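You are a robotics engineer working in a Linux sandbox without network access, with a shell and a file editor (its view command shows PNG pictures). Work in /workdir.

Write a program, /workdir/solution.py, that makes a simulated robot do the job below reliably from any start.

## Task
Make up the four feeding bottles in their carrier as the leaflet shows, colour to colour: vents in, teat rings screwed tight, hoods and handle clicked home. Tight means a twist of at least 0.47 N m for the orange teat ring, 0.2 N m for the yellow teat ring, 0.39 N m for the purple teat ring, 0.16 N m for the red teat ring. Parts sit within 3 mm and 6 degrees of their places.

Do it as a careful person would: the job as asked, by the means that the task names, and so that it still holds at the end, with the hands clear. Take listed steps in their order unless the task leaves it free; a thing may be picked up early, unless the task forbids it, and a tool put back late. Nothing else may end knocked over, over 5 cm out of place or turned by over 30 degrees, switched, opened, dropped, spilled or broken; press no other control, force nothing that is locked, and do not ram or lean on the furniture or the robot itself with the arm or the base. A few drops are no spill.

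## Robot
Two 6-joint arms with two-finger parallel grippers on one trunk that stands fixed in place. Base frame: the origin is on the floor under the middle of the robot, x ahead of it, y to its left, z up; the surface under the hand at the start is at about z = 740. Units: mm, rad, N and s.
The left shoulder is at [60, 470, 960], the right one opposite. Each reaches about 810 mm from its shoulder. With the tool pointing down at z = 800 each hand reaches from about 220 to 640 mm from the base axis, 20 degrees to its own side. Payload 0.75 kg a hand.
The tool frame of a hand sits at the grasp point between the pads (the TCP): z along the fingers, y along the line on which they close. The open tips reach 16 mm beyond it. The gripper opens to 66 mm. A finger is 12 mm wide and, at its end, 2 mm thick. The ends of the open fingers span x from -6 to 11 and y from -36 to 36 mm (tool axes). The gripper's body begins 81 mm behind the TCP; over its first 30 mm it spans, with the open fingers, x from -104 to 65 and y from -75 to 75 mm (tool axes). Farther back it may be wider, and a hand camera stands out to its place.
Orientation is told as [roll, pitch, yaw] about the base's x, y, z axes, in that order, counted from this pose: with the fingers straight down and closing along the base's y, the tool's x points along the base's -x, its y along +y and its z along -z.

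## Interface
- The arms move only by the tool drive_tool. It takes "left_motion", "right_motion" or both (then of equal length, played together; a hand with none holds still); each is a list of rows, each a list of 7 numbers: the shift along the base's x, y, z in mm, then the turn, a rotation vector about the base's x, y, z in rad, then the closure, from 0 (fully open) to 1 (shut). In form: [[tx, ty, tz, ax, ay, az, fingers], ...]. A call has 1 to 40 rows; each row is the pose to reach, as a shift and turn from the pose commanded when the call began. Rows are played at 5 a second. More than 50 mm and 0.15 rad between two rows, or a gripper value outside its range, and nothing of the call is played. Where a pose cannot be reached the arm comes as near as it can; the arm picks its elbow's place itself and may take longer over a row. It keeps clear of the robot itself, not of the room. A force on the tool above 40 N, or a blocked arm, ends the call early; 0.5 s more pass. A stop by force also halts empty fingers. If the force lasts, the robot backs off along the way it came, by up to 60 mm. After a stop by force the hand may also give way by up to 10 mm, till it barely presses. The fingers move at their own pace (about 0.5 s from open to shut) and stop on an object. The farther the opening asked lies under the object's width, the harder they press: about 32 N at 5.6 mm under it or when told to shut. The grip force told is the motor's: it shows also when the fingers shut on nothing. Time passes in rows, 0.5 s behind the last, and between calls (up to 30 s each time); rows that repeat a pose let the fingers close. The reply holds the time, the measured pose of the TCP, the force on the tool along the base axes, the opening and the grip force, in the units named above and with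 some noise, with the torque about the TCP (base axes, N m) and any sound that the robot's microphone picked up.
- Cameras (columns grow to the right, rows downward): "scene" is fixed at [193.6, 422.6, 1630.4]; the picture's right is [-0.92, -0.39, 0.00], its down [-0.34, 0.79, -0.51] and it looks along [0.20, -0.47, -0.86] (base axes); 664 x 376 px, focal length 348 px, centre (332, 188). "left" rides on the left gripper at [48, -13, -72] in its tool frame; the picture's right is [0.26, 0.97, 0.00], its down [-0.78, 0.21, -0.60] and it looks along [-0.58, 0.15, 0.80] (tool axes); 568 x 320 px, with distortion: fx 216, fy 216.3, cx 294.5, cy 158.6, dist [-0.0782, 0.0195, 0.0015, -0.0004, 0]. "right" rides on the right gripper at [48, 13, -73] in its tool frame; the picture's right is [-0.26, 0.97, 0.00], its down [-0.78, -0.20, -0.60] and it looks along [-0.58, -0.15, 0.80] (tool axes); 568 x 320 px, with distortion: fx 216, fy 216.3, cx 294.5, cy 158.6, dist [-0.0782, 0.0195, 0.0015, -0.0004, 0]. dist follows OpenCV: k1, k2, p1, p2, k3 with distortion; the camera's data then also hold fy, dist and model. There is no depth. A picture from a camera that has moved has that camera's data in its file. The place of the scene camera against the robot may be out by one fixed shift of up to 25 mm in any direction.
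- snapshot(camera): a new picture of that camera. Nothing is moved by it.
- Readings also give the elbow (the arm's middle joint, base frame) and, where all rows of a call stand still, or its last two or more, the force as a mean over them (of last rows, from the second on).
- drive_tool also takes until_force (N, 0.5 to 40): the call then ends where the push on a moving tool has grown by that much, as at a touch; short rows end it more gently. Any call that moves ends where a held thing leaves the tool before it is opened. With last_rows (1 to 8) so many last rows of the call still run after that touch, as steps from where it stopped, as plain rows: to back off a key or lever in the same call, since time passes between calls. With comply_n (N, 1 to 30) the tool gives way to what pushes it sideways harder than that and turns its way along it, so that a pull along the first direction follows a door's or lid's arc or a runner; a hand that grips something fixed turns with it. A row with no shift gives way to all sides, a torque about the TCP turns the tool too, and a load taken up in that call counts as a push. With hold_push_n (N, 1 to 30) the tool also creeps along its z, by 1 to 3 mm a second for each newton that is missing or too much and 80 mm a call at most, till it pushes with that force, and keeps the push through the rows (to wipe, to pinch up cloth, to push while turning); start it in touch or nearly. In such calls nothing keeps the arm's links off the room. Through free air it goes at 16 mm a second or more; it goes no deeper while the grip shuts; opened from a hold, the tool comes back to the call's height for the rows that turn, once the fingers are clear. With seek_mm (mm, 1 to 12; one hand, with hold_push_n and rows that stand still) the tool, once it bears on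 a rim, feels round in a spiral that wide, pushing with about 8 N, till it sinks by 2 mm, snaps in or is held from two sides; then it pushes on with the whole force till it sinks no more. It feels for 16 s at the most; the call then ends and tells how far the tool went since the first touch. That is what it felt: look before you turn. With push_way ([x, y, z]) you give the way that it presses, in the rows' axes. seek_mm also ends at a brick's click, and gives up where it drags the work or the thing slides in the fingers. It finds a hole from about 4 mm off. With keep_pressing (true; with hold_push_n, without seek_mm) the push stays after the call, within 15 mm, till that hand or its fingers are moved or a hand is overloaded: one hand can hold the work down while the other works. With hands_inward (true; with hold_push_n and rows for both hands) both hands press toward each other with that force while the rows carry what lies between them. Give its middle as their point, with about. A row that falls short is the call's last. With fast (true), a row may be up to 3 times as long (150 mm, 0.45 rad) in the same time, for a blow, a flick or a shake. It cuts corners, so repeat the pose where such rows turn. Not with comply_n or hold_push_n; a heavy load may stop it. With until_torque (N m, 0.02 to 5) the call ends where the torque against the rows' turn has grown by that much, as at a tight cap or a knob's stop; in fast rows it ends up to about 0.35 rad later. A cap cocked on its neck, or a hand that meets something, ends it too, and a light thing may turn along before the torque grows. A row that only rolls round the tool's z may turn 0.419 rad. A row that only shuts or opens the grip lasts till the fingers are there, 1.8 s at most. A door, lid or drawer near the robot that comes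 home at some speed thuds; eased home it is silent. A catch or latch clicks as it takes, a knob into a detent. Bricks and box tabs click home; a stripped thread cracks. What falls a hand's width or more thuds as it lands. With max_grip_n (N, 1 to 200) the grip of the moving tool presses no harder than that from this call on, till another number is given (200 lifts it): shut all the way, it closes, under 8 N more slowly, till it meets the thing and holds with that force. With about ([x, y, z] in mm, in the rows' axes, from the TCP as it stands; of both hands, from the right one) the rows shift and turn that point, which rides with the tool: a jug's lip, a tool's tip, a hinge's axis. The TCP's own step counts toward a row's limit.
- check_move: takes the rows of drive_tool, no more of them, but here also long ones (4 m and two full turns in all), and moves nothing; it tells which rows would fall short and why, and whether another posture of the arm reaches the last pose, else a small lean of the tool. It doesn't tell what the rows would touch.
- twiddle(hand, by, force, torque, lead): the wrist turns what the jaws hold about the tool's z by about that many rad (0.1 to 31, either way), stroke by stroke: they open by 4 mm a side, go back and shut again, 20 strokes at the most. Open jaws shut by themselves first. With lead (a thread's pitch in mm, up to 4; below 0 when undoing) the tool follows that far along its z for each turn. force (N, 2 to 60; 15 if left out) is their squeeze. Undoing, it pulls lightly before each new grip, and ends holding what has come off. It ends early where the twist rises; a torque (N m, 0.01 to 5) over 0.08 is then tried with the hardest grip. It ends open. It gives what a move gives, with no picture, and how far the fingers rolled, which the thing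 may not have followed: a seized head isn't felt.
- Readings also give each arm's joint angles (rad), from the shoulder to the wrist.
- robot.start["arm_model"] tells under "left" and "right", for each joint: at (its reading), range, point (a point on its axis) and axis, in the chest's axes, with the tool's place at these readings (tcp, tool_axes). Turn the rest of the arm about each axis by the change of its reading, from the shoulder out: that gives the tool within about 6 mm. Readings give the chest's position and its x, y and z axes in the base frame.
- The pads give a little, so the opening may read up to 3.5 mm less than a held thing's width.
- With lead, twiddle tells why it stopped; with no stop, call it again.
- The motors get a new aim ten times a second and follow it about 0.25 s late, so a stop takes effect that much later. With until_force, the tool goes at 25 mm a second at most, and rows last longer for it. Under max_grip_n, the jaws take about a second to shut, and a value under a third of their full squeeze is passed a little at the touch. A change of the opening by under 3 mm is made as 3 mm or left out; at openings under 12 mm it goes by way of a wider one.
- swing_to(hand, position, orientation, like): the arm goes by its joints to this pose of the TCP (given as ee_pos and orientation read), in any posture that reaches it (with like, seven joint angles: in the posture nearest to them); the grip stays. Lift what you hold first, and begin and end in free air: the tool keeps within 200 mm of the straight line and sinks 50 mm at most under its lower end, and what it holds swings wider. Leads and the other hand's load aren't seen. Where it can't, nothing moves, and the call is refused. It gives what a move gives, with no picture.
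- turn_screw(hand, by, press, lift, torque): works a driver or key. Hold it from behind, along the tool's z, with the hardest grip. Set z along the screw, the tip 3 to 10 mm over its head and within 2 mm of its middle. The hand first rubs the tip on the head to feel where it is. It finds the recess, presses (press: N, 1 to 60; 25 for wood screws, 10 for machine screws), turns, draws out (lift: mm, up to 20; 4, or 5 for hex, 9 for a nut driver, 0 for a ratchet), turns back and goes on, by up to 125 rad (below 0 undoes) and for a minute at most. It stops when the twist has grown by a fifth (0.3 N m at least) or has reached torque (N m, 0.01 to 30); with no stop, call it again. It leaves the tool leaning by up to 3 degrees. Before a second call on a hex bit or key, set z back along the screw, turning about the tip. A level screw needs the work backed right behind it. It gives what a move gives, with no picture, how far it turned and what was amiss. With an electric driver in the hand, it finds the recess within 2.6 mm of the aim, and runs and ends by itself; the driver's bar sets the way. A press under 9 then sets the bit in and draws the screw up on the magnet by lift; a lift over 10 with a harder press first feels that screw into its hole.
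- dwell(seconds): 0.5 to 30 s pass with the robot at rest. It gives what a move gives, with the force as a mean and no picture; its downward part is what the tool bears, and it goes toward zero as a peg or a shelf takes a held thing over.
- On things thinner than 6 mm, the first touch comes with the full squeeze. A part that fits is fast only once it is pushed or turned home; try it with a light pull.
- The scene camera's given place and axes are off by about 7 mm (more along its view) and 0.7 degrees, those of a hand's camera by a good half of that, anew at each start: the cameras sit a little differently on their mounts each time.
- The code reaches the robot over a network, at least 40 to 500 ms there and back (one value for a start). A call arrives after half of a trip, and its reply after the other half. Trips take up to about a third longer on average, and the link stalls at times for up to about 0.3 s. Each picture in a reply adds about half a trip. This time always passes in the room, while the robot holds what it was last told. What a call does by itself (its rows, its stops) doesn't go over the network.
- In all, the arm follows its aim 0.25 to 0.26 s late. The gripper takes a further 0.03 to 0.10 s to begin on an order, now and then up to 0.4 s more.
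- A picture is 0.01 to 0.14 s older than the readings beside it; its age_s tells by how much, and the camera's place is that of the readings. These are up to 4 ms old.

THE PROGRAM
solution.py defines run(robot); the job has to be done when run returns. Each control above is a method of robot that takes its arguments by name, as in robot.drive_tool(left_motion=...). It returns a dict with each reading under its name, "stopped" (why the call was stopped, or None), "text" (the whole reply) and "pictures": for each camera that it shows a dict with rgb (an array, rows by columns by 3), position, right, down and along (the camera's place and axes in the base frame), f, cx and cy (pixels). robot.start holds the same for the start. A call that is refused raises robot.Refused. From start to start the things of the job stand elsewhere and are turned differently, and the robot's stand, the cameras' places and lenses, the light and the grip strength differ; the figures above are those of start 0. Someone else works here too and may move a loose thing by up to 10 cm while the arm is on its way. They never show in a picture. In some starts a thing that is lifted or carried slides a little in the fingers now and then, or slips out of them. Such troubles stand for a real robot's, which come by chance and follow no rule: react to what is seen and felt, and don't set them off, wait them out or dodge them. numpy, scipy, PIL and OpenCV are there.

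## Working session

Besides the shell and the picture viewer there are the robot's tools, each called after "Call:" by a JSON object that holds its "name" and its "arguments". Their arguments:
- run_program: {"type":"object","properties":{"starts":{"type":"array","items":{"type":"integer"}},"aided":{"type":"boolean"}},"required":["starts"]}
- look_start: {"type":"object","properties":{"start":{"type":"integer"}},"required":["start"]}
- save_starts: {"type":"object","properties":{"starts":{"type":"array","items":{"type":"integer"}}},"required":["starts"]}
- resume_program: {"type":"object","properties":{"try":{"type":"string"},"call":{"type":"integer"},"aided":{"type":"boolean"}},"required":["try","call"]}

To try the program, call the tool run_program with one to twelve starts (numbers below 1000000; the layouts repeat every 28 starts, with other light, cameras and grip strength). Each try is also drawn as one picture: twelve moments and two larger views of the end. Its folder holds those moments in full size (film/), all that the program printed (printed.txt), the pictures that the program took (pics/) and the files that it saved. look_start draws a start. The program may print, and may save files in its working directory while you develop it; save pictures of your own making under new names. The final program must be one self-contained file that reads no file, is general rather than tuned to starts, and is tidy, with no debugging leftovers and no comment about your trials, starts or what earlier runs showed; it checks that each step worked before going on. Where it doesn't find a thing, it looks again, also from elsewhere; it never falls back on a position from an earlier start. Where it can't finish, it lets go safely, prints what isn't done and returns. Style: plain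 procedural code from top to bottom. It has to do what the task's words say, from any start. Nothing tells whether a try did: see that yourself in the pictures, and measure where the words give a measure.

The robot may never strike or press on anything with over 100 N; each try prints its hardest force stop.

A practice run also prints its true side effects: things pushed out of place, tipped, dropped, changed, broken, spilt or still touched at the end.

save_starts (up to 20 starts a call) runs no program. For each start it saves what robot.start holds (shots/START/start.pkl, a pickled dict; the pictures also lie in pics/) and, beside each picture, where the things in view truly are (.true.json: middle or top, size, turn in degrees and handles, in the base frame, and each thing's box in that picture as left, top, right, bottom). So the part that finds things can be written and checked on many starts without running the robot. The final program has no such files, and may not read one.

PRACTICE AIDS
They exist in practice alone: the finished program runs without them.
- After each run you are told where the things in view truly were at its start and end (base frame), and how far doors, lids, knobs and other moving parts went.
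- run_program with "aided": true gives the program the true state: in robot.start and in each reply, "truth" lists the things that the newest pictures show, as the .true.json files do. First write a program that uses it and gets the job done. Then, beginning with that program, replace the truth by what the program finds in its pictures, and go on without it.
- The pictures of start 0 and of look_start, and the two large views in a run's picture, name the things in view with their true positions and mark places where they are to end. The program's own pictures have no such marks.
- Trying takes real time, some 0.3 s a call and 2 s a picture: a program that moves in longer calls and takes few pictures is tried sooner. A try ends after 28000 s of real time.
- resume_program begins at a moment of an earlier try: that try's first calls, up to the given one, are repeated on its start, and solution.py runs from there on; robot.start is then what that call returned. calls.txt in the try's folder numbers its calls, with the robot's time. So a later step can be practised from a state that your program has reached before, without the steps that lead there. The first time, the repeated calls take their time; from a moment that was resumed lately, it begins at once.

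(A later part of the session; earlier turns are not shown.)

```bash
cd /workdir/dev; cat p5_plan.py p6_motion.py
```

```text
# ---------------------------------------------------------------- room to move

# Balls (x, y, z, radius) in the tool's axes; a finger's y counts from its pad.
FINGER = np.array([(0, 1.2, 14.5, 2), (6.5, 1.2, 14.5, 2), (-1.5, 2.5, 8, 3), (7, 2.5, 8, 3), (-2.5, 4.5, 0, 4.8), (7, 4.5, 0, 4.8),
                   (-4.5, 7.5, -10, 7), (8, 7.5, -10, 7), (-7, 11, -22, 9), (10, 11, -22, 9), (-11, 15, -36, 11), (13, 15, -36, 11),
                   (-13, 16, -52, 13), (14, 16, -52, 13)])
PALM = np.array([(x, y, -87, 20) for x in (-8, 8) for y in range(-60, 61, 24)]
                + [(x, y, z, 17) for x, z in ((-96.5, -110.8), (-78.3, -119.2)) for y in (-10, 10)]
                + [(-52, 0, -120, 16), (-18, 0, -118, 27), (5, 0, -120, 27), (0, 0, -155, 38), (0, 0, -185, 46)])
LENS = np.array([(53, 15, -81, 15), (35, 10, -87, 10)])
# Balls along the forearm: the share of the way from the wrist to the elbow, and the radius.
FOREARM = np.array([(0, 50), (0.13, 46), (0.27, 42), (0.42, 37), (0.56, 35), (0.71, 35), (0.85, 35), (1, 35)])
LEVERS = np.array([450, 450, 400, 150, 200, 110])
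AZIMUTHS = np.radians(np.arange(0, 360, 5))
BACK = 60.0


def solids_of(some):
    rows = [np.zeros((0, 9))]
    for thing in some:
        T = where(thing)
        rows.append(np.c_[apply(T, thing['bulk'][:, :3]), thing['bulk'][:, 3:6] @ T[:3, :3].T, thing['bulk'][:, 6:]])
    return np.concatenate(rows)


def lining(thing, pose):
    """Balls that line a thing and its riders at a pose."""
    balls = []
    for row in solids_of(family(thing)):
        axes, r = swing(UP, row[3:6]), min(row[6], 8.0)
        around = [heading(a) * (row[6] - r) for a in np.arange(0, 6.28, 0.785 if row[6] > 10 else 7)]
        along = np.linspace(-1, 1, 2 + int(row[7] / 12)) * max(row[7] - 0.7 * r, 0)
        X = np.array([row[:3] + axes @ (out + UP * z) for out in around for z in along])
        balls.append(np.c_[apply(pose @ inverse(where(thing)), X), np.full(len(X), r)])
    return np.concatenate(balls)


def load_balls(hand):
    """The balls of what a hand holds, in the tool's axes."""
    return lining(held_by(hand), held_by(hand)['pose']) if held_by(hand) else np.zeros((0, 4))


def arm_balls(hand, q, opening, load=np.zeros((0, 4))):
    """The balls of the fingers, the hand, its load and the forearm for a list of postures."""
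    fingers = FINGER + np.broadcast_to(opening, len(q))[:, None, None] * np.array([0, 0.5, 0, 0])
    rigid = np.concatenate([PALM, LENS * (1, np.sign(S[hand]['mount'][1, 3]), 1, 1), load])
    balls = np.concatenate([fingers, fingers * (1, -1, 1, 1), np.broadcast_to(rigid, (len(q), *rigid.shape))], 1)
    T = true_tool(hand, q)
    balls[..., :3] = balls[..., :3] @ T[:, :3, :3].transpose(0, 2, 1) + T[:, None, :3, 3]
    error = S[hand]['error']
    elbow, wrist = (apply(foot_error(hand, error), X)[:, None] for X in links(hand, q + error[:6] * CRAD)[:2])
    forearm = wrist + FOREARM[:, :1] * (elbow - wrist)
    return np.concatenate([balls, np.concatenate([forearm, np.tile(FOREARM[:, 1:], (len(q), 1, 1))], 2)], 1)


def arm_solids(hand, more=None):
    """The room that an arm takes up now and, with some to spare, in more postures."""
    balls = arm_balls(hand, S[hand]['q'][None], S[hand]['opening'])[0]
    if more is not None:
        balls = np.concatenate([balls, *arm_balls(hand, np.array(more), OPEN) + (0, 0, 0, 25)])
    return np.c_[balls[:, :3], np.tile((0, 0, 1, 0, 0), (len(balls), 1)), balls[:, 3]]


def solids_but(*some):
    """The room that all other things take up; the tall handle, which may lean, is given more."""
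    apart = [t for thing in some if thing for t in family(thing)]
    return np.concatenate([solids_of([t]) + np.r_[np.zeros(8), 8 * (t['kind'] == 'handle')] for t in S['things'] if not among(t, apart)]
                          + [np.zeros((0, 9))])


def gaps(balls, solids):
    """The gap between each ball and the nearest solid."""
    X, r, gap = balls[:, :3], balls[:, 3], np.full(len(balls), 30.0)
    reach = np.hypot(solids[:, 6], solids[:, 7]) + solids[:, 8] + 30
    for row, size in zip(solids, reach):
        near = np.nonzero(np.abs(X[:, 1] - row[1]) < size + r)[0]
        near = near[np.abs(X[near] - row[:3]).max(1) < size + r[near]]
        if len(near):
            d = X[near] - row[:3]
            along = d @ row[3:6]
            a, b = np.sqrt(np.maximum((d * d).sum(1) - along ** 2, 0)) - row[6], np.abs(along) - row[7]
            distance = np.hypot(np.maximum(a, 0), np.maximum(b, 0)) + np.minimum(np.maximum(a, b), 0) - row[8] - r[near]
            gap[near] = np.minimum(gap[near], distance)
    return gap


def clearance(hand, q, opening, solids, load=np.zeros((0, 4))):
    """For each posture: the least gap to the solids, the table, the leaflet, what may lie beside the work, and the robot's plate."""
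    balls = arm_balls(hand, q, opening, load).reshape(-1, 4)
    X = balls[:, :3]
    if 'desk' in S:
        x, y, z = apply(inverse(S['desk']), X).T
        sides = apply(inverse(S['desk']), [t['pose'][:3, 3] for t in S['things'] if t['on'] is None] + [tool(hand)[:3, 3]])[:, 1]
        beside = np.minimum(max(480, sides.max() + 140) - y, y - min(-480, sides.min() - 140))
        room = np.minimum.reduce([X[:, 2] - floor_under(X), 0.85 * (170 + 0.6 * z - x), np.maximum.reduce([beside, z - 110, -200 - x])])
    else:
        room = X[:, 2] - TRAY - 200
    room = np.minimum(room, np.maximum(X[:, 0] - 205, X[:, 2] - 818))
    return np.minimum(room - balls[:, 3], gaps(balls, solids)).reshape(len(q), -1).min(1)


def strain(q):
    """How awkward a posture is; infinite where it leaves no room for corrections."""
    _, shoulder, elbow, forearm, wrist, roll = np.moveaxis(q, -1, 0)
    good = (shoulder < 1.15) & (elbow > 0.55) & (elbow < 2.85) & (np.abs(forearm) < 2.6) & (np.abs(roll) < 2.8)
    good &= (wrist > -1.7) & (wrist < 2.08) & (np.abs(wrist) > 0.25)
    return np.where(good, 2 * ramp(elbow, 0.9, 0.5) + ramp(np.abs(wrist), 0.6, 0.2) + 0.15 * forearm ** 2 + 0.05 * roll ** 2, np.inf)


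def postures(hand, lines):
    """For lines of tool poses: the joint angles along each on the better side of the wrist, and the strain."""
    q = np.array([joints_for(hand, lines, side) for side in (1, -1)])
    cost = np.where(np.abs(q - q[:, :, :1]).max((2, 3)) < 0.9, strain(q).max(2), np.inf)
    return q[cost.argmin(0), np.arange(len(lines))], cost.min(0)


def backed(T, by):
    return shifted(T, -by * T[..., :3, 2])


def lift_for(thing, pose, berth=None):
    """How far a thing at this pose has to rise to be free of what it stands in; the long handle also of what stands around it."""
    if pose[2, 2] < 0.9:
        return 45.0
    rows, berth = solids_but(thing), berth or (45 if thing['kind'] == 'handle' else 3)
    around = (np.abs(rows[:, 5]) > 0.9) & (np.linalg.norm(rows[:, :2] - pose[:2, 3], axis=1) < rows[:, 6] + berth)
    return max([25.0, *(rows[around, 2] + rows[around, 7] - pose[2, 3] + 12)])


def rate(hand, thing, pose, tools, wide, width):
    """The cost of taking or leaving a thing at a pose, for each tool pose (in its axes), and the postures of its lines."""
    T, lift = pose @ tools, lift_for(thing, pose)
    lines = np.stack([backed(T, BACK * k / 3) for k in range(4)] + [shifted(T, UP * lift * k / 3) for k in (1, 2, 3)], 1)
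    q, cost = postures(hand, lines)
    wide, width = np.broadcast_to(wide, len(T)), np.broadcast_to(width, len(T))
    actual = thing['on'], thing['pose']
    thing['on'], thing['pose'] = None, pose
    without = solids_but(thing)
    with_it = np.concatenate([without, solids_of(family(thing))])
    thing['on'], thing['pose'] = actual
    gap = np.full(len(T), 30.0)
    for k in range(7):
        good = np.nonzero(np.isfinite(cost) & (gap > -3))[0]
        if len(good):
            here = clearance(hand, q[good, k], wide[good] if k < 4 else width[good], with_it if k < 4 else without)
            gap[good] = np.minimum(gap[good], here)
    return np.where(gap > -3, cost + 8 * np.exp(-np.maximum(gap, 0) / 3) + 20 * ramp(gap, 0.5, -3), np.inf), q


def legs(a, b):
    """Postures from a to b, such that no other joint moves while the wrist passes its straight position."""
    if a[4] * b[4] > 0:
        return [b]
    middle = a + (b - a) * a[4] / (a[4] - b[4])
    return [np.r_[middle[:4], np.copysign(0.25, q[4]), middle[5]] for q in (a, b)] + [b]


def route(hand, goal):
    """Postures through which the arm gets to the goal without touching anything; None if there are none."""
    start, held, random = S[hand]['q'], held_by(hand), S['random']
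    solids, load = np.concatenate([solids_but(held), arm_solids(OTHER[hand])]), load_balls(hand)
    opening = S[hand]['opening'] if held else max(S[hand]['opening'], OPEN * (1 - S[hand]['closure']))
    ends = np.array([start, goal])
    given = clearance(hand, ends, opening, solids, load) - 1.5
    axis = held['pose'][:3, 2] if held else UP
    level = min(true_tool(hand, ends)[:, 2, :3] @ axis) - 0.45 if held and held['kind'] == 'bottle' else -2
    nodes = [start, goal]
    for q in ends:
        T = true_tool(hand, q)
        inward = unit((S[hand]['shoulder'] - T[:3, 3]) * (1, 1, 0))
        for rise, back in ((50, 0), (100, 0), (170, 0), (15, 80), (80, 50), (170, 80), (260, 120)):
            nodes.append(joints_for(hand, shifted(T, UP * rise + inward * back), q[4]))
    nodes += [joints_for(hand, grasp_pose(S[hand]['shoulder'] + 330 * heading(S[hand]['sign'] * q[0]) + UP * 130, S[hand]['sign'] * q[0], 0.3), 1)
              for q in ends]
    if level > 0:
        # With the forearm about level, the wrist can swing an upright bottle from one side to the other.
        nodes += [np.array([q[0], lean, 1.85 - lean, side, bend, -side])
                  for q, lean, side, bend in product(ends, (0.75, 0.3), (1.57, -1.57), (-1.3, -0.3, 0.3, 1.3))]
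    nodes = nodes[:2] + [q for q in nodes[2:] if np.isfinite(strain(q)) and true_tool(hand, q)[2, :3] @ axis >= level]

    def least_gap(a, b):
        """The least gap on the way from a to b, but for those that are given near the ends."""
        stops = [a] + legs(a, b)
        q = np.concatenate([np.linspace(a, b, 2 + int(norm((b - a) * LEVERS) / 18)) for a, b in zip(stops, stops[1:])])
        if (true_tool(hand, q)[:, 2, :3] @ axis < level).any():
            return -np.inf
        gap = clearance(hand, q, opening, solids, load)
        return gap[gap < (given + 0.2 * np.linalg.norm((q[:, None] - ends) * LEVERS, axis=2)).min(1)].min(initial=np.inf)

    def scattered(n):
        """Postures somewhere above the straight way, with a bottle held upright, and others near those known."""
        noise = random.normal(0, 0.4, (2, n, 6)) * random.uniform(0.2, 1, (2, n, 1)) * (0.5, 0.5, 0.7, 1.5, 1, 2)
        q = start + random.random((n, 1)) * (goal - start) + noise[0]
        T = shifted(true_tool(hand, q), UP * random.uniform(0, 200, (n, 1)))
        if level > 0:
            T[:, :3, :3] = [swing(R @ axis, UP) @ R for R in T[:, :3, :3]]
        q = random.permutation(np.r_[joints_for(hand, T, q[:, 4]), np.array(nodes)[random.integers(len(nodes), size=n)] + noise[1]])
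        return q[np.isfinite(strain(q)) & (true_tool(hand, q)[:, 2, :3] @ axis >= level)]

    known = {}
    for margin, extra in ((20, 0), (18, 20), (10, 10), (10, 30), (4, 0), (4, 50)):
        more = scattered(10 + 4 * extra)
        nodes += list(more[clearance(hand, more, opening, solids, load) > margin][:extra])
        wrists = np.array(nodes)[:, 4]
        lengths = np.linalg.norm((np.array(nodes)[:, None] - nodes) * LEVERS, axis=2) + 60 + 200 * (np.outer(wrists, wrists) < 0)
        for (a, b), gap in known.items():
            if gap < margin:
                lengths[a, b] = lengths[b, a] = np.inf
        for _ in range(150):
            distance, before = dijkstra(lengths, indices=1, return_predecessors=True)
            if not np.isfinite(distance[0]):
                break
            path = [0]
            while path[-1] != 1:
                path.append(before[path[-1]])
            for a, b in zip(path, path[1:]):
                if (a, b) not in known:
                    known[a, b] = least_gap(nodes[a], nodes[b])
                if known[a, b] < margin:
                    lengths[a, b] = lengths[b, a] = np.inf
                    break
            else:
                return [q for a, b in zip(path, path[1:]) for q in legs(nodes[a], nodes[b])]
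    return None


def tool_axes(azimuth, tilt, flip=0):
    """The fingers close level; they point down and, by tilt, toward the azimuth. The camera is behind unless flipped."""
    return rot_z(azimuth) @ rot_y(-np.asarray(tilt)) @ DOWN_TOOL @ rot_z(np.pi * np.asarray(flip))


def grasp_pose(point, azimuth, tilt):
    return frame(point, tool_axes(azimuth, tilt))


def viewpoint(hand, target, distance, direction, others=None):
    """A posture from which the camera has the target in the open part of its picture, about along the direction."""
    azimuth, tilt, flip = (a.ravel() for a in np.meshgrid(AZIMUTHS[::3], np.radians(np.arange(-30, 81, 10)), (0, 1)))
    R, mount = tool_axes(azimuth, tilt, flip), S[hand]['mount']
    ray = mount[:3, :3] @ unit((0, -0.36, 1))
    solids = np.concatenate([solids_but(held_by(hand)), arm_solids(OTHER[hand], others)])
    for scale in (1, 1.25, 1.55):
        q, cost = postures(hand, frame(target - R @ (mount[:3, 3] + scale * distance * ray), R)[:, None])
        q = q[:, 0]
        cost = cost + 6 * np.arccos(np.clip(R @ ray @ unit(direction), -1, 1)) + 0.3 * np.abs(q - S[hand]['q']).sum(1)
        order = np.argsort(cost)[:min(60, np.isfinite(cost).sum())]
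        free = order[clearance(hand, q[order], OPEN, solids, load_balls(hand)) > 25] if len(order) else order
        if len(free):
            return q[free[0]]
    return None


# ---------------------------------------------------------------- moving

STIFFNESS = np.array([43.0, 250.0, 230.0, 40.0, 40.0, 10.0])


def sag(hand, q):
    """How far gravity pulls each joint from its command."""
    upper, fore = np.sin(q[1] + S[hand]['bend']), np.sin(q[1] + q[2])
    out, side, _ = rot_z(-S[hand]['sign'] * q[0]) @ forward(hand, q)[:3, 2]
    return np.array([0, 17.5 * upper + 9.3 * fore + 5.1 * out, 10.4 * fore + 3 * out, 12 * side * fore * S[hand]['sign'], 5 * out, 0]) / 1000


def slack(hand, q):
    """How far friction lets each joint stand behind its command."""
    return np.array([0.0062, 0.004 + 0.44 * abs(sag(hand, q)[1]), 0.0092, 0.0033, 0.003, 0.0048])


def give(hand, q, force):
    """The lead of the command at which the tool presses with a force."""
    here = forward(hand, q)[:3, 3]
    return np.array([(forward(hand, q + step)[:3, 3] - here) @ force for step in np.eye(6) * 1e-3]) / STIFFNESS


def between(A, B, share):
    return nudged(A, twist(A, B) * share)


def track(hand, waypoints, step):
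    """Joint readings, one set for each row, that lead the true tool along straight lines through the waypoints."""
    A, path = tool(hand), [S[hand]['q']]
    for B in waypoints:
        d = twist(A, B)
        n = int(max(1, np.ceil(norm(d[:3]) / step), np.ceil(norm(d[3:]) * CRAD / 0.12)))
        for k in range(1, n + 1):
            path.append(joints_for(hand, between(A, B, k / n), path[-1][4]))
        A = B
    return path[1:]


def aims_for(hand, path):
    """The commands that make the joints follow a path: each leads its joint by the slack."""
    q, aims = S[hand]['q'], []
    lag = np.clip(S[hand]['lag'], -1.6 * slack(hand, q), 1.6 * slack(hand, q))
    for target in path:
        way = np.where(np.abs(target - q) > 0.0012, np.sign(target - q), 0)
        near = np.abs(target - S[hand]['q']) < 0.012
        lag = np.where(way != 0, way * np.maximum(0.9 * slack(hand, target), way * lag * near), lag)
        q = np.where(way != 0, target, q)
        aims.append(q + lag - sag(hand, q))
    return aims


def command(hand):
    arm = S[hand]
    return arm['q'] + arm['lag'] - sag(hand, arm['q'])


def paced(hand, aims):
    """The aims with as many put between them as the rows' limits ask for."""
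    rows = [command(hand)]
    for aim in aims:
        start, n = rows[-1], 1
        while True:
            steps = start + np.linspace(0, 1, n + 1)[:, None] * (aim - start)
            poses = forward(hand, steps)
            d = np.array([twist(A, B) for A, B in zip(poses, poses[1:])])
            only_rolls = np.abs(aim - start)[:5].max() < 1e-6
            if np.linalg.norm(d[:, :3], axis=1).max() < 48 and np.linalg.norm(d[:, 3:], axis=1).max() < (40 if only_rolls else 14.5):
                break
            n += 1
        rows.extend(steps[1:])
    return rows[1:]


def order(control, hand, aim, /, **arguments):
    """Sends a call that leaves a hand's joints commanded to an aim. Tells whether it ran to its end."""
    commands = {OTHER[hand]: command(OTHER[hand]), hand: aim}
    try:
        reply = take_readings(getattr(S['robot'], control)(**arguments))
    except S['robot'].Refused:
        return False
    S['snapped'] |= any(sound in reply['text'].partition('heard:')[2] for sound in ('snap', 'click'))
    done = not reply['stopped'] and 'out of reach' not in reply['text']
    for h in HANDS:
        holding(h)
        known = h != hand or (done and aim is not None)
        S[h]['lag'] = commands[h] - S[h]['q'] + sag(h, S[h]['q']) if known else np.zeros(6)
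    return done and not bumped()


def bumped():
    return bool(S['reply']['stopped']) or 'leant on' in S['reply']['text']


def drive(hand, aims, **options):
    aims = paced(hand, aims)
    for part in (aims[k:k + 40] for k in range(0, len(aims), 40)):
        now = forward(hand, command(hand))
        rows = [[*map(float, twist(now, forward(hand, q)) * np.repeat([1, CRAD], 3)), S[hand]['closure']] for q in part]
        if not order('drive_tool', hand, part[-1], **{hand + '_motion': rows}, **options):
            return False
    return True


def swing_wrist(hand, q):
    aim = q - sag(hand, q)
    T = forward(hand, aim)
    return order('swing_to', hand, aim, hand=hand, position=T[:3, 3].tolist(), like=np.insert(aim, 2, 0).tolist(),
                 orientation=Rotation.from_matrix(T[:3, :3] @ DOWN_TOOL).as_euler('xyz').tolist())


def follow(hand, path, free=True, **options):
    """Leads the joints through postures. In free air each joint that moved is known to trail by its slack."""
    arm = S[hand]
    last = path[-1] - ([arm['q']] + path)[-2]
    done = drive(hand, aims_for(hand, path + path[-1:]), **options)
    if free and done:
        arm['lag'] += 0.4 * (np.abs(last) > 0.006) * (np.sign(last) * slack(hand, arm['q']) - arm['lag'])
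    return done


def move(hand, *waypoints, step=25.0, **options):
    """Moves the tool on short straight lines."""
    path = track(hand, waypoints, step)
    limits = S[hand]['limits']
    if np.abs(np.diff([S[hand]['q']] + path, axis=0)).max() > 0.7 or norm(twist(tool(hand), waypoints[-1])[:3]) > 240:
        return False
    return follow(hand, [np.clip(q, limits[:, 0] + (0.03, 0.03, 0.25, 0.03, 0.03, 0.03), limits[:, 1] - 0.03) for q in path], **options)


def settle(hand, T, within=0.8, tries=3):
    """Corrects the tool's pose a few times; gives the distance that is left."""
    for _ in range(tries):
        d = twist(tool(hand), T)
        if (norm(d[:3]) < within and norm(d[3:]) < within) or not move(hand, T):
            break
    return norm(twist(tool(hand), T)[:3])


def set_opening(hand, opening):
    """The opening that the fingers take with the next move."""
    S[hand]['closure'] = float(np.clip(1 - opening / OPEN, 0, 1))


def set_grip(hand, opening, **options):
    set_opening(hand, opening)
    return drive(hand, [command(hand)], **options)


def travel(hand, goal):
    """Takes the arm to a posture on a free way."""
    for _ in range(8):
        path = None if goal is None else route(hand, goal)
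        if path is None:
            return False
        start = S[hand]['q']
        while path:
            n = next((k for k, q in enumerate(path) if q[4] * S[hand]['q'][4] < 0), len(path))
            done = follow(hand, [q for q in path[:n] for _ in range(2)][:-1]) if n else swing_wrist(hand, path[0])
            if bumped():
                return False
            if not done or np.abs(S[hand]['q'] - path[max(n - 1, 0)]).max() > 0.15:
                break
            path = path[max(n, 1):]
        else:
            return True
        if norm(S[hand]['q'] - start) < 0.05:
            break
    return False


def lean_on(hand, q, force, rows=3):
    """Presses with a force on what the tool touches in posture q."""
    start = command(hand)
    aim = q - sag(hand, q) + give(hand, q, force)
    return drive(hand, [start + (aim - start) * min(k / rows, 1) for k in range(1, rows + 3)])


def push_home(hand, T, forces):
    """Presses down ever harder with the tool at this pose, until something is heard to snap in."""
    q = joints_for(hand, T, S[hand]['q'][4])
    for force in forces:
        if S['snapped'] or not lean_on(hand, q, -force * UP):
            break
    lean_on(hand, q, 0 * UP)
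    return S['snapped']


def outward(hand, point):
    d = point - S[hand]['shoulder']
    return np.arctan2(d[1], d[0])


def view_from(hand, target, distance, turn, lean):
    """Looks at a point from a distance, if it can; the sight line leans away from the shoulder and is turned about the vertical."""
    direction = heading(outward(hand, target) + turn) * np.sin(lean) - UP * np.cos(lean)
    return look(hand) if travel(hand, viewpoint(hand, np.asarray(target, float), distance, direction)) else None
```

```bash
cd /workdir/dev; cat p3_vision.py
```

```text
# ---------------------------------------------------------------- pictures

STRIDE = 2
WOOD = np.array([0.6, 0.482, 0.348])
# Outline of the open finger nearer to the camera and of the farther one: (x, distance from the pad, z) in tool axes.
FINGER_LINES = ([(14.04, 14.27, -12), (8.41, 1.98, 16.33), (8.41, 0.31, 16.33), (-1.56, 0.31, 16.33), (-18.35, 4.9, -30)],
                [(13.94, 13.41, -12), (8.35, 0.86, 16.17), (8.35, -0.77, 16.17), (-1.46, -0.77, 16.17), (-18.53, 4.14, -30)])
FINGER_HULL = np.array([(8.6, 2, 16.4), (8.6, 0, 16.4), (-1.8, 0, 16.4), (-1.8, 2, 16.4), (14, 14, -12), (14, 0, -12),
                        (20, 21, -28), (23, 5, -45), (24, 27, -45), (-24, 5, -45), (-24, 27, -45), (22, 30, -62), (-24, 30, -62)])


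def project(view, Y):
    """Pixels of points that are given in the camera's axes."""
    k1, k2, p1, p2 = view['dist'][:4]
    z = np.maximum(Y[..., 2], 1.0)
    x, y = Y[..., 0] / z, Y[..., 1] / z
    r2 = np.minimum(x * x + y * y, 4.0)
    g = 1 + k1 * r2 + k2 * r2 * r2
    return np.stack([view['f'] * (x * g + 2 * p1 * x * y + p2 * (r2 + 2 * x * x)) + view['cx'],
                     view['fy'] * (y * g + p1 * (r2 + 2 * y * y) + 2 * p2 * x * y) + view['cy']], -1)


def rays(view, uv):
    k1, k2, p1, p2 = view['dist'][:4]
    x = xd = (uv[..., 0] - view['cx']) / view['f']
    y = yd = (uv[..., 1] - view['cy']) / view['fy']
    for _ in range(7):
        r2 = x * x + y * y
        g = 1 + k1 * r2 + k2 * r2 * r2
        x, y = (xd - 2 * p1 * x * y - p2 * (r2 + 2 * x * x)) / g, (yd - p1 * (r2 + 2 * y * y) - 2 * p2 * x * y) / g
    d = np.stack([x, y, np.ones_like(x)], -1)
    return d / np.linalg.norm(d, axis=-1, keepdims=True)


def camera(view):
    return true_camera(view['hand'], view['q'])


def pixels(view, X):
    return project(view, apply(inverse(camera(view)), X))


def on_level(view, uv, z):
    C = camera(view)
    d = C[:3, :3] @ rays(view, np.asarray(uv, float))
    return C[:3, 3] + d * (z - C[2, 3]) / min(d[2], -0.05)


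def balanced(hand, rgb):
    """The picture with colour cast and brightness set by the wooden top."""
    image = rgb.astype(np.float32) / 255
    h, s, v = cv2.split(cv2.cvtColor(cv2.GaussianBlur(image, (0, 0), 1.0), cv2.COLOR_RGB2HSV))
    wood = image[(h > 24) & (h < 42) & (s > 0.25) & (s < 0.56) & (v > 0.2)]
    if len(wood) > 8000 or 'gain' not in S[hand]:
        tone = np.median(wood / wood[:, :1], 0) * np.median(wood[:, 0]) if len(wood) else WOOD
        S[hand]['gain'] = (WOOD / tone).astype(np.float32)
    return image * S[hand]['gain']


def shade_maps(image):
    """For each shade, how well each pixel shows it; and the black pixels, which belong to the robot."""
    h, s, v = cv2.split(cv2.cvtColor(cv2.GaussianBlur(image, (0, 0), 0.6), cv2.COLOR_RGB2HSV))
    h = (h + 40) % 360 - 40
    maps = [ramp(h, -25, -15) * ramp(h, 17, 11) * ramp(s, 0.25, 0.4),
            ramp(h, 11, 17) * ramp(h, 40, 34) * ramp(s + 0.018 * (32 - np.minimum(h, 32)), 0.5, 0.6),
            ramp(h, 39, 45) * ramp(h, 80, 68) * ramp(s, 0.32, 0.48),
            ramp(h, 222, 238) * ramp(h, 315, 295) * ramp(s, 0.17, 0.3),
            ramp(h, 186, 194) * ramp(h, 222, 214) * ramp(s + 0.2 * ramp(v, 0.65, 0.9), 0.4, 0.55),
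            ramp(s, 0.2, 0.12) * ramp(v, 0.3, 0.4),
            ramp(h, 110, 130) * ramp(h, 195, 182) * ramp(s, 0.12, 0.2)]
    return np.array(maps, np.float32) * ramp(v, 0.1, 0.16), (v < 0.12) | ((v < 0.25) & (s < 0.22))


def finger_mask(view):
    mask = np.zeros(view['image'].shape[:2], np.uint8)
    to_camera = inverse(nudged(S[view['hand']]['mount'], S[view['hand']]['error'][12:18]))
    for side in (-1, 1):
        Y = apply(to_camera, (FINGER_HULL + (0, view['opening'] / 2, 0)) * (1, side, 1))
        hull = cv2.convexHull((Y[:, :2] / np.maximum(Y[:, 2:], 4)).astype(np.float32))[:, 0]
        rim = np.concatenate([np.linspace(a, b, 24) for a, b in zip(hull, np.roll(hull, -1, 0))])
        cv2.fillPoly(mask, [np.int32(np.round(project(view, np.c_[rim, np.ones(len(rim))] * 100)))], 1)
    return cv2.dilate(mask, np.ones((3, 3), np.uint8)) > 0


def shrink(image):
    return cv2.blur(image.astype(np.float32), (3, 3))[::STRIDE, ::STRIDE]


def make_view(hand, picture):
    arm = S[hand]
    view = {key: picture[key] for key in ('f', 'fy', 'cx', 'cy', 'dist')}
    arm['q'] = backward(hand, picture_pose(picture) @ inverse(arm['mount']), arm['q'][4])
    view.update(hand=hand, q=arm['q'], opening=arm['opening'], image=balanced(hand, picture['rgb']))
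    view['maps'], black = shade_maps(view['image'])
    view['hidden'] = (black | finger_mask(view)).astype(np.float32)
    view['small'] = np.array([shrink(m) for m in view['maps']])
    view['open'] = (shrink(view['hidden']) < 0.3).astype(np.float32)
    if 'rays' not in arm:
        rows, columns = np.mgrid[:black.shape[0]:STRIDE, :black.shape[1]:STRIDE]
        arm['rays'] = rays(view, np.dstack([columns, rows]).astype(float))
    return view


# ---------------------------------------------------------------- what a picture should show

def bodies_of(some):
    return [(thing, part, where(thing) @ part['place']) for thing in some if where(thing)[2, 3] > TABLE / 2 for part in thing['pieces']]


def cast(bodies, origin, directions):
    """For each ray: the distance to the first body that it meets, the shade there, and that body's number."""
    depth = np.full(len(directions), 1e9)
    shade, owner = np.full((2, len(directions)), -1)
    for number, (_, part, T) in enumerate(bodies):
        profile = part['profile']
        low, high = profile[:, 1].min(), profile[:, 1].max()
        w = apply(T, (0, 0, (low + high) / 2)) - origin
        along = directions @ w
        near = np.nonzero((w @ w - along * np.abs(along)) < profile[:, 0].max() ** 2 + (high - low) ** 2 / 4 + 1)[0]
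        if not len(near):
            continue
        o, d = (origin - T[:3, 3]) @ T[:3, :3], directions[near] @ T[:3, :3]
        r0, z0 = profile[:-1, :1], profile[:-1, 1:]
        dr, dz = np.diff(profile, axis=0).T[:, :, None]
        dz = np.where(np.abs(dz) < 0.02, 0.02, dz)
        slope = dr / dz
        radius = r0 + slope * (o[2] - z0)
        a = d[:, 0] ** 2 + d[:, 1] ** 2 - (slope * d[:, 2]) ** 2 + 1e-12
        b = o[0] * d[:, 0] + o[1] * d[:, 1] - radius * slope * d[:, 2]
        square = b * b - a * (o[0] ** 2 + o[1] ** 2 - radius ** 2)
        t = (np.array([-1, 1])[:, None, None] * np.sqrt(np.maximum(square, 0)) - b) / a
        share = (o[2] + t * d[:, 2] - z0) / dz
        t = np.where((square > 0) & (share >= 0) & (share <= 1) & (t > 0), t, 1e9).min(0)
        first = t.min(0) < depth[near]
        depth[near[first]] = t.min(0)[first]
        shade[near[first]] = part['shades'][t.argmin(0)[first]]
        owner[near[first]] = number
    return depth, shade, owner


def outline_points(part, eye, focal):
    """Points and tangents along the corners and the flanks of a piece, as seen from eye in the piece's axes."""
    profile = part['profile']
    scale = focal / norm(eye - (0, 0, profile[:, 1].mean())) / 3.0
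    distance, azimuth = np.hypot(eye[0], eye[1]) + 1e-9, np.arctan2(eye[1], eye[0])
    points, tangents = [np.zeros((0, 3))], [np.zeros((0, 3))]
    for r, z in profile[list(part['sharp'])]:
        if r > 1:
            n = int(np.clip(2 * np.pi * r * scale, 12, 90))
            a = azimuth + (np.arange(n) + 0.5) * 2 * np.pi / n
            points.append(np.c_[r * np.cos(a), r * np.sin(a), np.full(n, z)])
            tangents.append(np.c_[-np.sin(a), np.cos(a), np.zeros(n)])
    for k in range(len(profile) - 1):
        (r, z), (dr, dz) = profile[k], profile[k + 1] - profile[k]
        if k in part['sharp'] and k + 1 in part['sharp'] and abs(dz) > 0.1:
            cosine = (r + dr / dz * (eye[2] - z)) / distance
            if abs(cosine) < 1:
                n = int(max(1, np.hypot(dr, dz) * scale * distance / norm(eye)))
                for side in (-1, 1):
                    out = heading(azimuth + side * np.arccos(cosine))
                    points.append(out * r + UP * z + (np.arange(n)[:, None] + 0.5) / n * (out * dr + UP * dz))
                    tangents.append(np.tile(unit(out * dr + UP * dz), (n, 1)))
    return np.concatenate(points), np.concatenate(tangents)


def sample(image, uv, outside=0.0):
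    return map_coordinates(image, [uv[..., 1], uv[..., 0]], order=1, cval=outside)


def expected_edges(view, wanted):
    """For each wanted thing: the points of its outline that should be seen, with outward normals and inner shades."""
    C = camera(view)
    to_camera = inverse(C)
    bodies = bodies_of(S['things'])
    found = []
    for number, (thing, part, T) in enumerate(bodies):
        if not among(thing, wanted):
            continue
        points, tangents = outline_points(part, apply(inverse(T), C[:3, 3]), view['f'])
        Y = apply(to_camera @ T, points)
        uv = project(view, Y)
        along = project(view, apply(to_camera @ T, points + 0.01 * tangents)) - uv
        normal = along[:, ::-1] * (1, -1) / (np.linalg.norm(along, axis=1, keepdims=True) + 1e-12)
        keep = (Y[:, 2] > 0.4 * np.linalg.norm(Y, axis=1)) & (sample(view['hidden'], uv, 1.0) < 0.5)
        found.append(np.c_[apply(part['place'], points), uv, normal, np.linalg.norm(Y, axis=1), np.full(len(Y), number)][keep])
    found = np.concatenate(found + [np.zeros((0, 9))])
    points, uv, normal, distance, number = found[:, :3], found[:, 3:5], found[:, 5:7], found[:, 7], found[:, 8].astype(int)
    probes = np.concatenate([uv + step * normal for step in (0.15, -0.15, 1.8, -1.8)])
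    depth, shade, owner = (a.reshape(4, -1) for a in cast(bodies, C[:3, 3], rays(view, probes) @ C[:3, :3].T))
    own = (owner[:2] == number) & (shade[:2] < SHADES.index('green')) & (np.abs(depth[:2] - distance) < 6)
    keep = (own[0] != own[1]) & (shade[0] != shade[1]) & (shade[0] == shade[2]) & (shade[1] == shade[3])
    keep &= depth[:2].min(0) > distance - 6
    normal = np.where(own[0][:, None], -normal, normal)
    inner = np.where(own[0], shade[0], shade[1])
    edges = []
    for thing in wanted:
        mine = keep & np.isin(number, [k for k, body in enumerate(bodies) if body[0] is thing])
        if mine.sum() >= 4:
            edges.append((thing, points[mine], normal[mine], inner[mine]))
    return edges


def find_edges(view, uv, normal, inner, reach):
    """Searches along the normals for the pixel where the inner shade ends; also tells which were found and open to view."""
    steps = np.arange(-reach - 3, reach + 3.01, 0.5)
    line = uv[:, None] + steps[None, :, None] * normal[:, None]
    colour = np.stack([sample(view['image'][..., k], line) for k in range(3)], -1)
    shade = map_coordinates(view['maps'], [np.repeat(inner[:, None], len(steps), 1), line[..., 1], line[..., 0]], order=1)
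    hidden = sample(view['hidden'], line, 1.0)
    k, row = np.arange(6, len(steps) - 6), np.arange(len(uv))
    step = colour[:, k - 1] - colour[:, k + 1]
    score = np.linalg.norm(step - 0.6 * step.mean(-1, keepdims=True), axis=-1) * np.exp(-0.5 * (steps[k] / reach) ** 2)
    score *= np.maximum(shade[:, k - 3] + shade[:, k - 4] - shade[:, k + 3] - shade[:, k + 5], 0) / 2
    best = k[score.argmax(1)]
    inside, outside = colour[row, best - 3], colour[row, best + 3]
    axis = inside - outside - 0.6 * (inside - outside).mean(-1, keepdims=True)
    share = np.stack([((colour[row, best + j] - outside) * axis).sum(-1) for j in range(-3, 4)], 1)
    share = np.clip(share / (((inside - outside) * axis).sum(-1, keepdims=True) + 1e-9), 0, 1)
    offset = steps[best] - 1.75 + 0.5 * share.sum(1)
    free = np.max([hidden[row, best + j] for j in (-4, 0, 4, 6)], 0) < 0.3
    free &= (inner != SHADES.index('white')) | (shade.min(1) < 0.5)
    return uv + offset[:, None] * normal, free & (score.max(1) > 0.008), free


def match_mask(view, mask, shade, reach, ignore=None):
    """Slides a predicted patch over the picture. Gives the best overlap, its shift in pixels and the share in view."""
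    pad = int(reach / STRIDE) + 1
    rim = 3
    hull = np.zeros((np.ptp(rows) + 2 * rim + 1, np.ptp(columns) + 2 * rim + 1), np.uint8)
    inside = np.zeros(hull.shape, np.float32)
    inside[rows - rows.min() + rim, columns - columns.min() + rim] = 1
    cv2.fillConvexPoly(hull, cv2.convexHull(np.argwhere(inside)[:, ::-1].astype(np.int32)), 1)
    around = cv2.dilate(hull, cv2.getStructuringElement(cv2.MORPH_ELLIPSE, (2 * rim + 1,) * 2)) - inside
    if ignore is not None:
        around *= 1 - np.pad(ignore, rim)[rows.min():rows.max() + 2 * rim + 1, columns.min():columns.max() + 2 * rim + 1]
    window = np.s_[rows.min():rows.max() + 2 * (rim + pad) + 1, columns.min():columns.max() + 2 * (rim + pad) + 1]
    visible = np.pad(view['open'], rim + pad)[window]
    shown = np.pad(view['small'][shade], rim + pad)[window] * visible
    hit, spill, area = (cv2.matchTemplate(a, b.astype(np.float32), cv2.TM_CCORR)
                        for a, b in ((shown, inside), (shown, around), (visible, inside)))
    score = hit / (area + spill + 0.05 * len(rows) + 2)
    away = np.hypot(*np.mgrid[-pad:pad + 1, -pad:pad + 1]) / pad
    row, column = np.unravel_index((score - 0.05 * away ** 2).argmax(), score.shape)
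    return score[row, column], np.array([column - pad, row - pad]) * float(STRIDE), area[row, column] / len(rows)


# ---------------------------------------------------------------- the filter

def normal_rows(view, C, X, normal, origin):
    """How far points move along their normals in the picture for a twist of their thing about origin."""
    Y = apply(inverse(C), X)
    uv = project(view, Y)
    slope = np.stack([((project(view, Y + step) - uv) * normal).sum(1) / 0.01 for step in np.eye(3) * 0.01], 1) @ C[:3, :3].T
    return uv, np.c_[slope, np.cross(X - origin, slope) * CRAD]


def relative_jacobian(thing, C, camera_jacobian):
    return thing_jacobian(thing) - lever(where(thing)[:3, 3] - C[:3, 3]) @ camera_jacobian


def correct(view, sights, saved, change, spread, floor):
    """One robust step of the filter. A sight is (thing, points in its axes, normals, pixels where they were found)."""
    P = S['P']
    floor = np.diag(np.square([floor] * 3 + [2 * floor] * 3))
    camera_jacobian = arm_jacobian(true_camera, view['hand'], view['q'])
    links = [relative_jacobian(sight[0], camera(view), camera_jacobian) for sight in sights]
    for width in (3 * spread, 1.5 * spread, spread):
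        C = camera(view)
        H, g = np.zeros(P.shape), np.zeros(len(P))
        for (thing, points, normal, found), link in zip(sights, links):
            T = where(thing)
            uv, J = normal_rows(view, C, apply(T, points), normal, T[:3, 3])
            residual = ((uv - found) * normal).sum(1)
            weight = 1 / (spread ** 2 + residual ** 2 * (spread / width) ** 2)
            information = J.T @ (J * weight[:, None])
            cap = np.linalg.inv(np.eye(6) + information @ floor)
            H += link.T @ cap @ information @ link
            g += link.T @ cap @ J.T @ (weight * residual)
        posterior = np.linalg.solve(np.eye(len(P)) + P @ H, P)
        change = posterior @ (H @ change - g)
        set_state(saved, change)
    return change, (posterior + posterior.T) / 2


def render(view, bodies):
    """On the small grid: the points that the rays meet, the shades there and the numbers of the bodies."""
    C, grid = camera(view), S[view['hand']]['rays']
    directions = grid.reshape(-1, 3) @ C[:3, :3].T
    depth, shades, owner = cast(bodies, C[:3, 3], directions)
    return (C[:3, 3] + directions * depth[:, None]).reshape(grid.shape), shades.reshape(grid.shape[:2]), owner.reshape(grid.shape[:2])


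def coarse_sights(view, wanted):
    """Finds each patch of colour near where it is expected; marks the things that should be in plain view."""
    C = camera(view)
    bodies = bodies_of(S['things'])
    points, shades, owner = render(view, bodies)
    camera_jacobian = arm_jacobian(true_camera, view['hand'], view['q'])
    sights = []
    own = [np.array([body[0] is thing for body in bodies] + [False])[owner] for thing in wanted]
    for (thing, mine), shade in product(zip(wanted, own), range(SHADES.index('white'))):
        mask = mine & (shades == shade)
        area = view['open'][mask].sum()
        if area < 12:
            continue
        X = points[mask].mean(0)
        uv, J = normal_rows(view, C, np.array([X, X]), np.eye(2), where(thing)[:3, 3])
        J = J @ relative_jacobian(thing, C, camera_jacobian)
        reach = np.clip(3 * np.sqrt(np.linalg.eigvalsh(J @ S['P'] @ J.T).max()), 6, 90)
        others = cv2.dilate(((shades == shade) & ~mine).astype(np.uint8), np.ones((3, 3), np.uint8))
        score, shift, share = match_mask(view, mask, shade, reach, others)
        if score > 0.35 and share > 0.3:
            sights.append((thing, apply(inverse(where(thing)), [X, X]), np.eye(2), uv + shift))
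        central = angle(X - C[:3, 3], C[:3, 2]) < 0.85 and sample(1 - view['hidden'], uv[:1])[0] > 0.5
        central &= thing['on'] is not None or unit(X - C[:3, 3])[2] < -0.3
        thing['shown'] |= central and area > max(30, 0.5 * mask.sum())
    return sights


def forget_posture(hand):
    """What was learnt about the arm's error near its last posture fades as the arm moves."""
    arm = S[hand]
    kept = 0.0 if arm['looked'] is None else 0.97 * np.exp(-norm(arm['q'] - arm['looked']) / 0.6)
    local = slice(ARM_STATE[hand].start + 18, ARM_STATE[hand].stop)
    arm['error'][18:] *= kept
    S['P'][local, :] *= kept
    S['P'][:, local] *= kept
    S['P'][local, local] += np.diag(ARM_SIGMA[18:] ** 2) * (1 - kept ** 2)
    arm['looked'] = arm['q']


def absorb(view, wanted):
    """Fits things to a picture. A thing's support is then the share of its open outline that was found."""
    for thing in wanted:
        thing['support'], thing['shown'] = 0.0, False
    saved, change, posterior = save_state(), np.zeros(len(S['P'])), S['P']
    coarse = coarse_sights(view, wanted)
    if not coarse:
        return
    change, _ = correct(view, coarse, saved, change, 3.0, 1.0)
    wanted = [t for t in wanted if any(sight[0] is t for sight in coarse)]
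    for reach in (7, 4, 3, 2):
        if reach in (7, 3):
            edges = expected_edges(view, wanted)
        sights = []
        for thing, points, normal, inner in edges:
            uv = pixels(view, apply(where(thing), points))
            found, good, free = find_edges(view, uv, normal, inner, reach)
            close = good & (np.linalg.norm(found - uv, axis=1) < 1.0)
            thing['support'] = close.sum() / (free.sum() + 3)
            if good.sum() >= 4 and (reach > 3 or thing['support'] > 0.3):
                sights.append((thing, points[good], normal[good], found[good]))
        change, posterior = correct(view, sights, saved, change, 0.3 * reach, 0.25)
    S['P'] = posterior


def calibrate_mount(view):
    """Finds where the camera truly sits on the hand from the outline of the open fingers, which are dark and without colour."""
    arm = S[view['hand']]
    points, tangents = [], []
    for side in (-1, 1):
        line = np.array(FINGER_LINES[0 if side * arm['mount'][1, 3] > 0 else 1]) + (0, view['opening'] / 2, 0)
        line = line * (1, side, 1)
        for k, shares in ((0, np.linspace(0, 0.9, 14)), (2, np.linspace(0.25, 0.75, 4)), (3, np.linspace(0.08, 1, 16))):
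            points.append(line[k] + shares[:, None] * (line[k + 1] - line[k]))
            tangents.append(np.tile(-side * unit(line[k + 1] - line[k]), (len(shares), 1)))
    points, tangents = np.concatenate(points), np.concatenate(tangents)
    image = cv2.GaussianBlur(view['image'], (0, 0), 0.6)
    bright = image.max(-1)
    behind = cv2.GaussianBlur(np.maximum(ramp(bright - image.min(-1), 0.05, 0.15), ramp(bright, 0.35, 0.65)), (0, 0), 1.5)
    state = slice(ARM_STATE[view['hand']].start + 12, ARM_STATE[view['hand']].start + 18)
    P, before, change = S['P'], save_state(), np.zeros(len(S['P']))
    to_camera = inverse(arm['mount'])
    along = project(view, apply(to_camera, points + 0.01 * tangents)) - project(view, apply(to_camera, points))
    normal = along[:, ::-1] * (1, -1) / np.linalg.norm(along, axis=1, keepdims=True)
    shifts = np.mgrid[-12:13, -12:13, -15:16:1.5].reshape(3, -1).T
    uv = project(view, apply(to_camera, points - shifts[:, None]))
    change[state][:3] = shifts[(sample(behind, uv + 3 * normal) - sample(behind, uv - 3 * normal)).sum(1).argmax()] - arm['error'][12:15]
    for reach in (4, 3, 2, 2):
        set_state(before, change)
        C = nudged(arm['mount'], arm['error'][12:18])
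        uv, slope = normal_rows(view, C, points, normal, C[:3, 3])
        steps = np.arange(-reach - 3, reach + 3.01, 0.5)
        line = sample(bright, uv[:, None] + steps[None, :, None] * normal[:, None])
        k, row = np.arange(6, len(steps) - 6), np.arange(len(uv))
        best = k[((line[:, k + 1] - line[:, k - 1]) * np.exp(-0.5 * (steps[k] / reach) ** 2)).argmax(1)]
        dark, light = line[row, best - 4], line[row, best + 5]
        share = np.stack([(light - line[row, best + j]) / (light - dark + 1e-6) for j in range(-4, 6)], 1)
        offset = steps[best] - 2.25 + 0.5 * np.clip(share, 0, 1).sum(1)
        weight = (light - dark > 0.1) / (0.1 * reach ** 2 + offset ** 2)
        J = np.zeros((len(uv), len(P)))
        J[:, state] = -slope
        H = J.T @ (J * weight[:, None])
        posterior = np.linalg.solve(np.eye(len(P)) + P @ H, P)
        change = posterior @ (H @ change + J.T @ (weight * offset))
    good = np.mean((light - dark > 0.1) & (np.abs(offset) < 0.7)) > 0.65 and norm(change[state][3:]) < 1.4
    set_state(before, change * good)
    S['P'] = (posterior + posterior.T) / 2 if good else P
    return good
```

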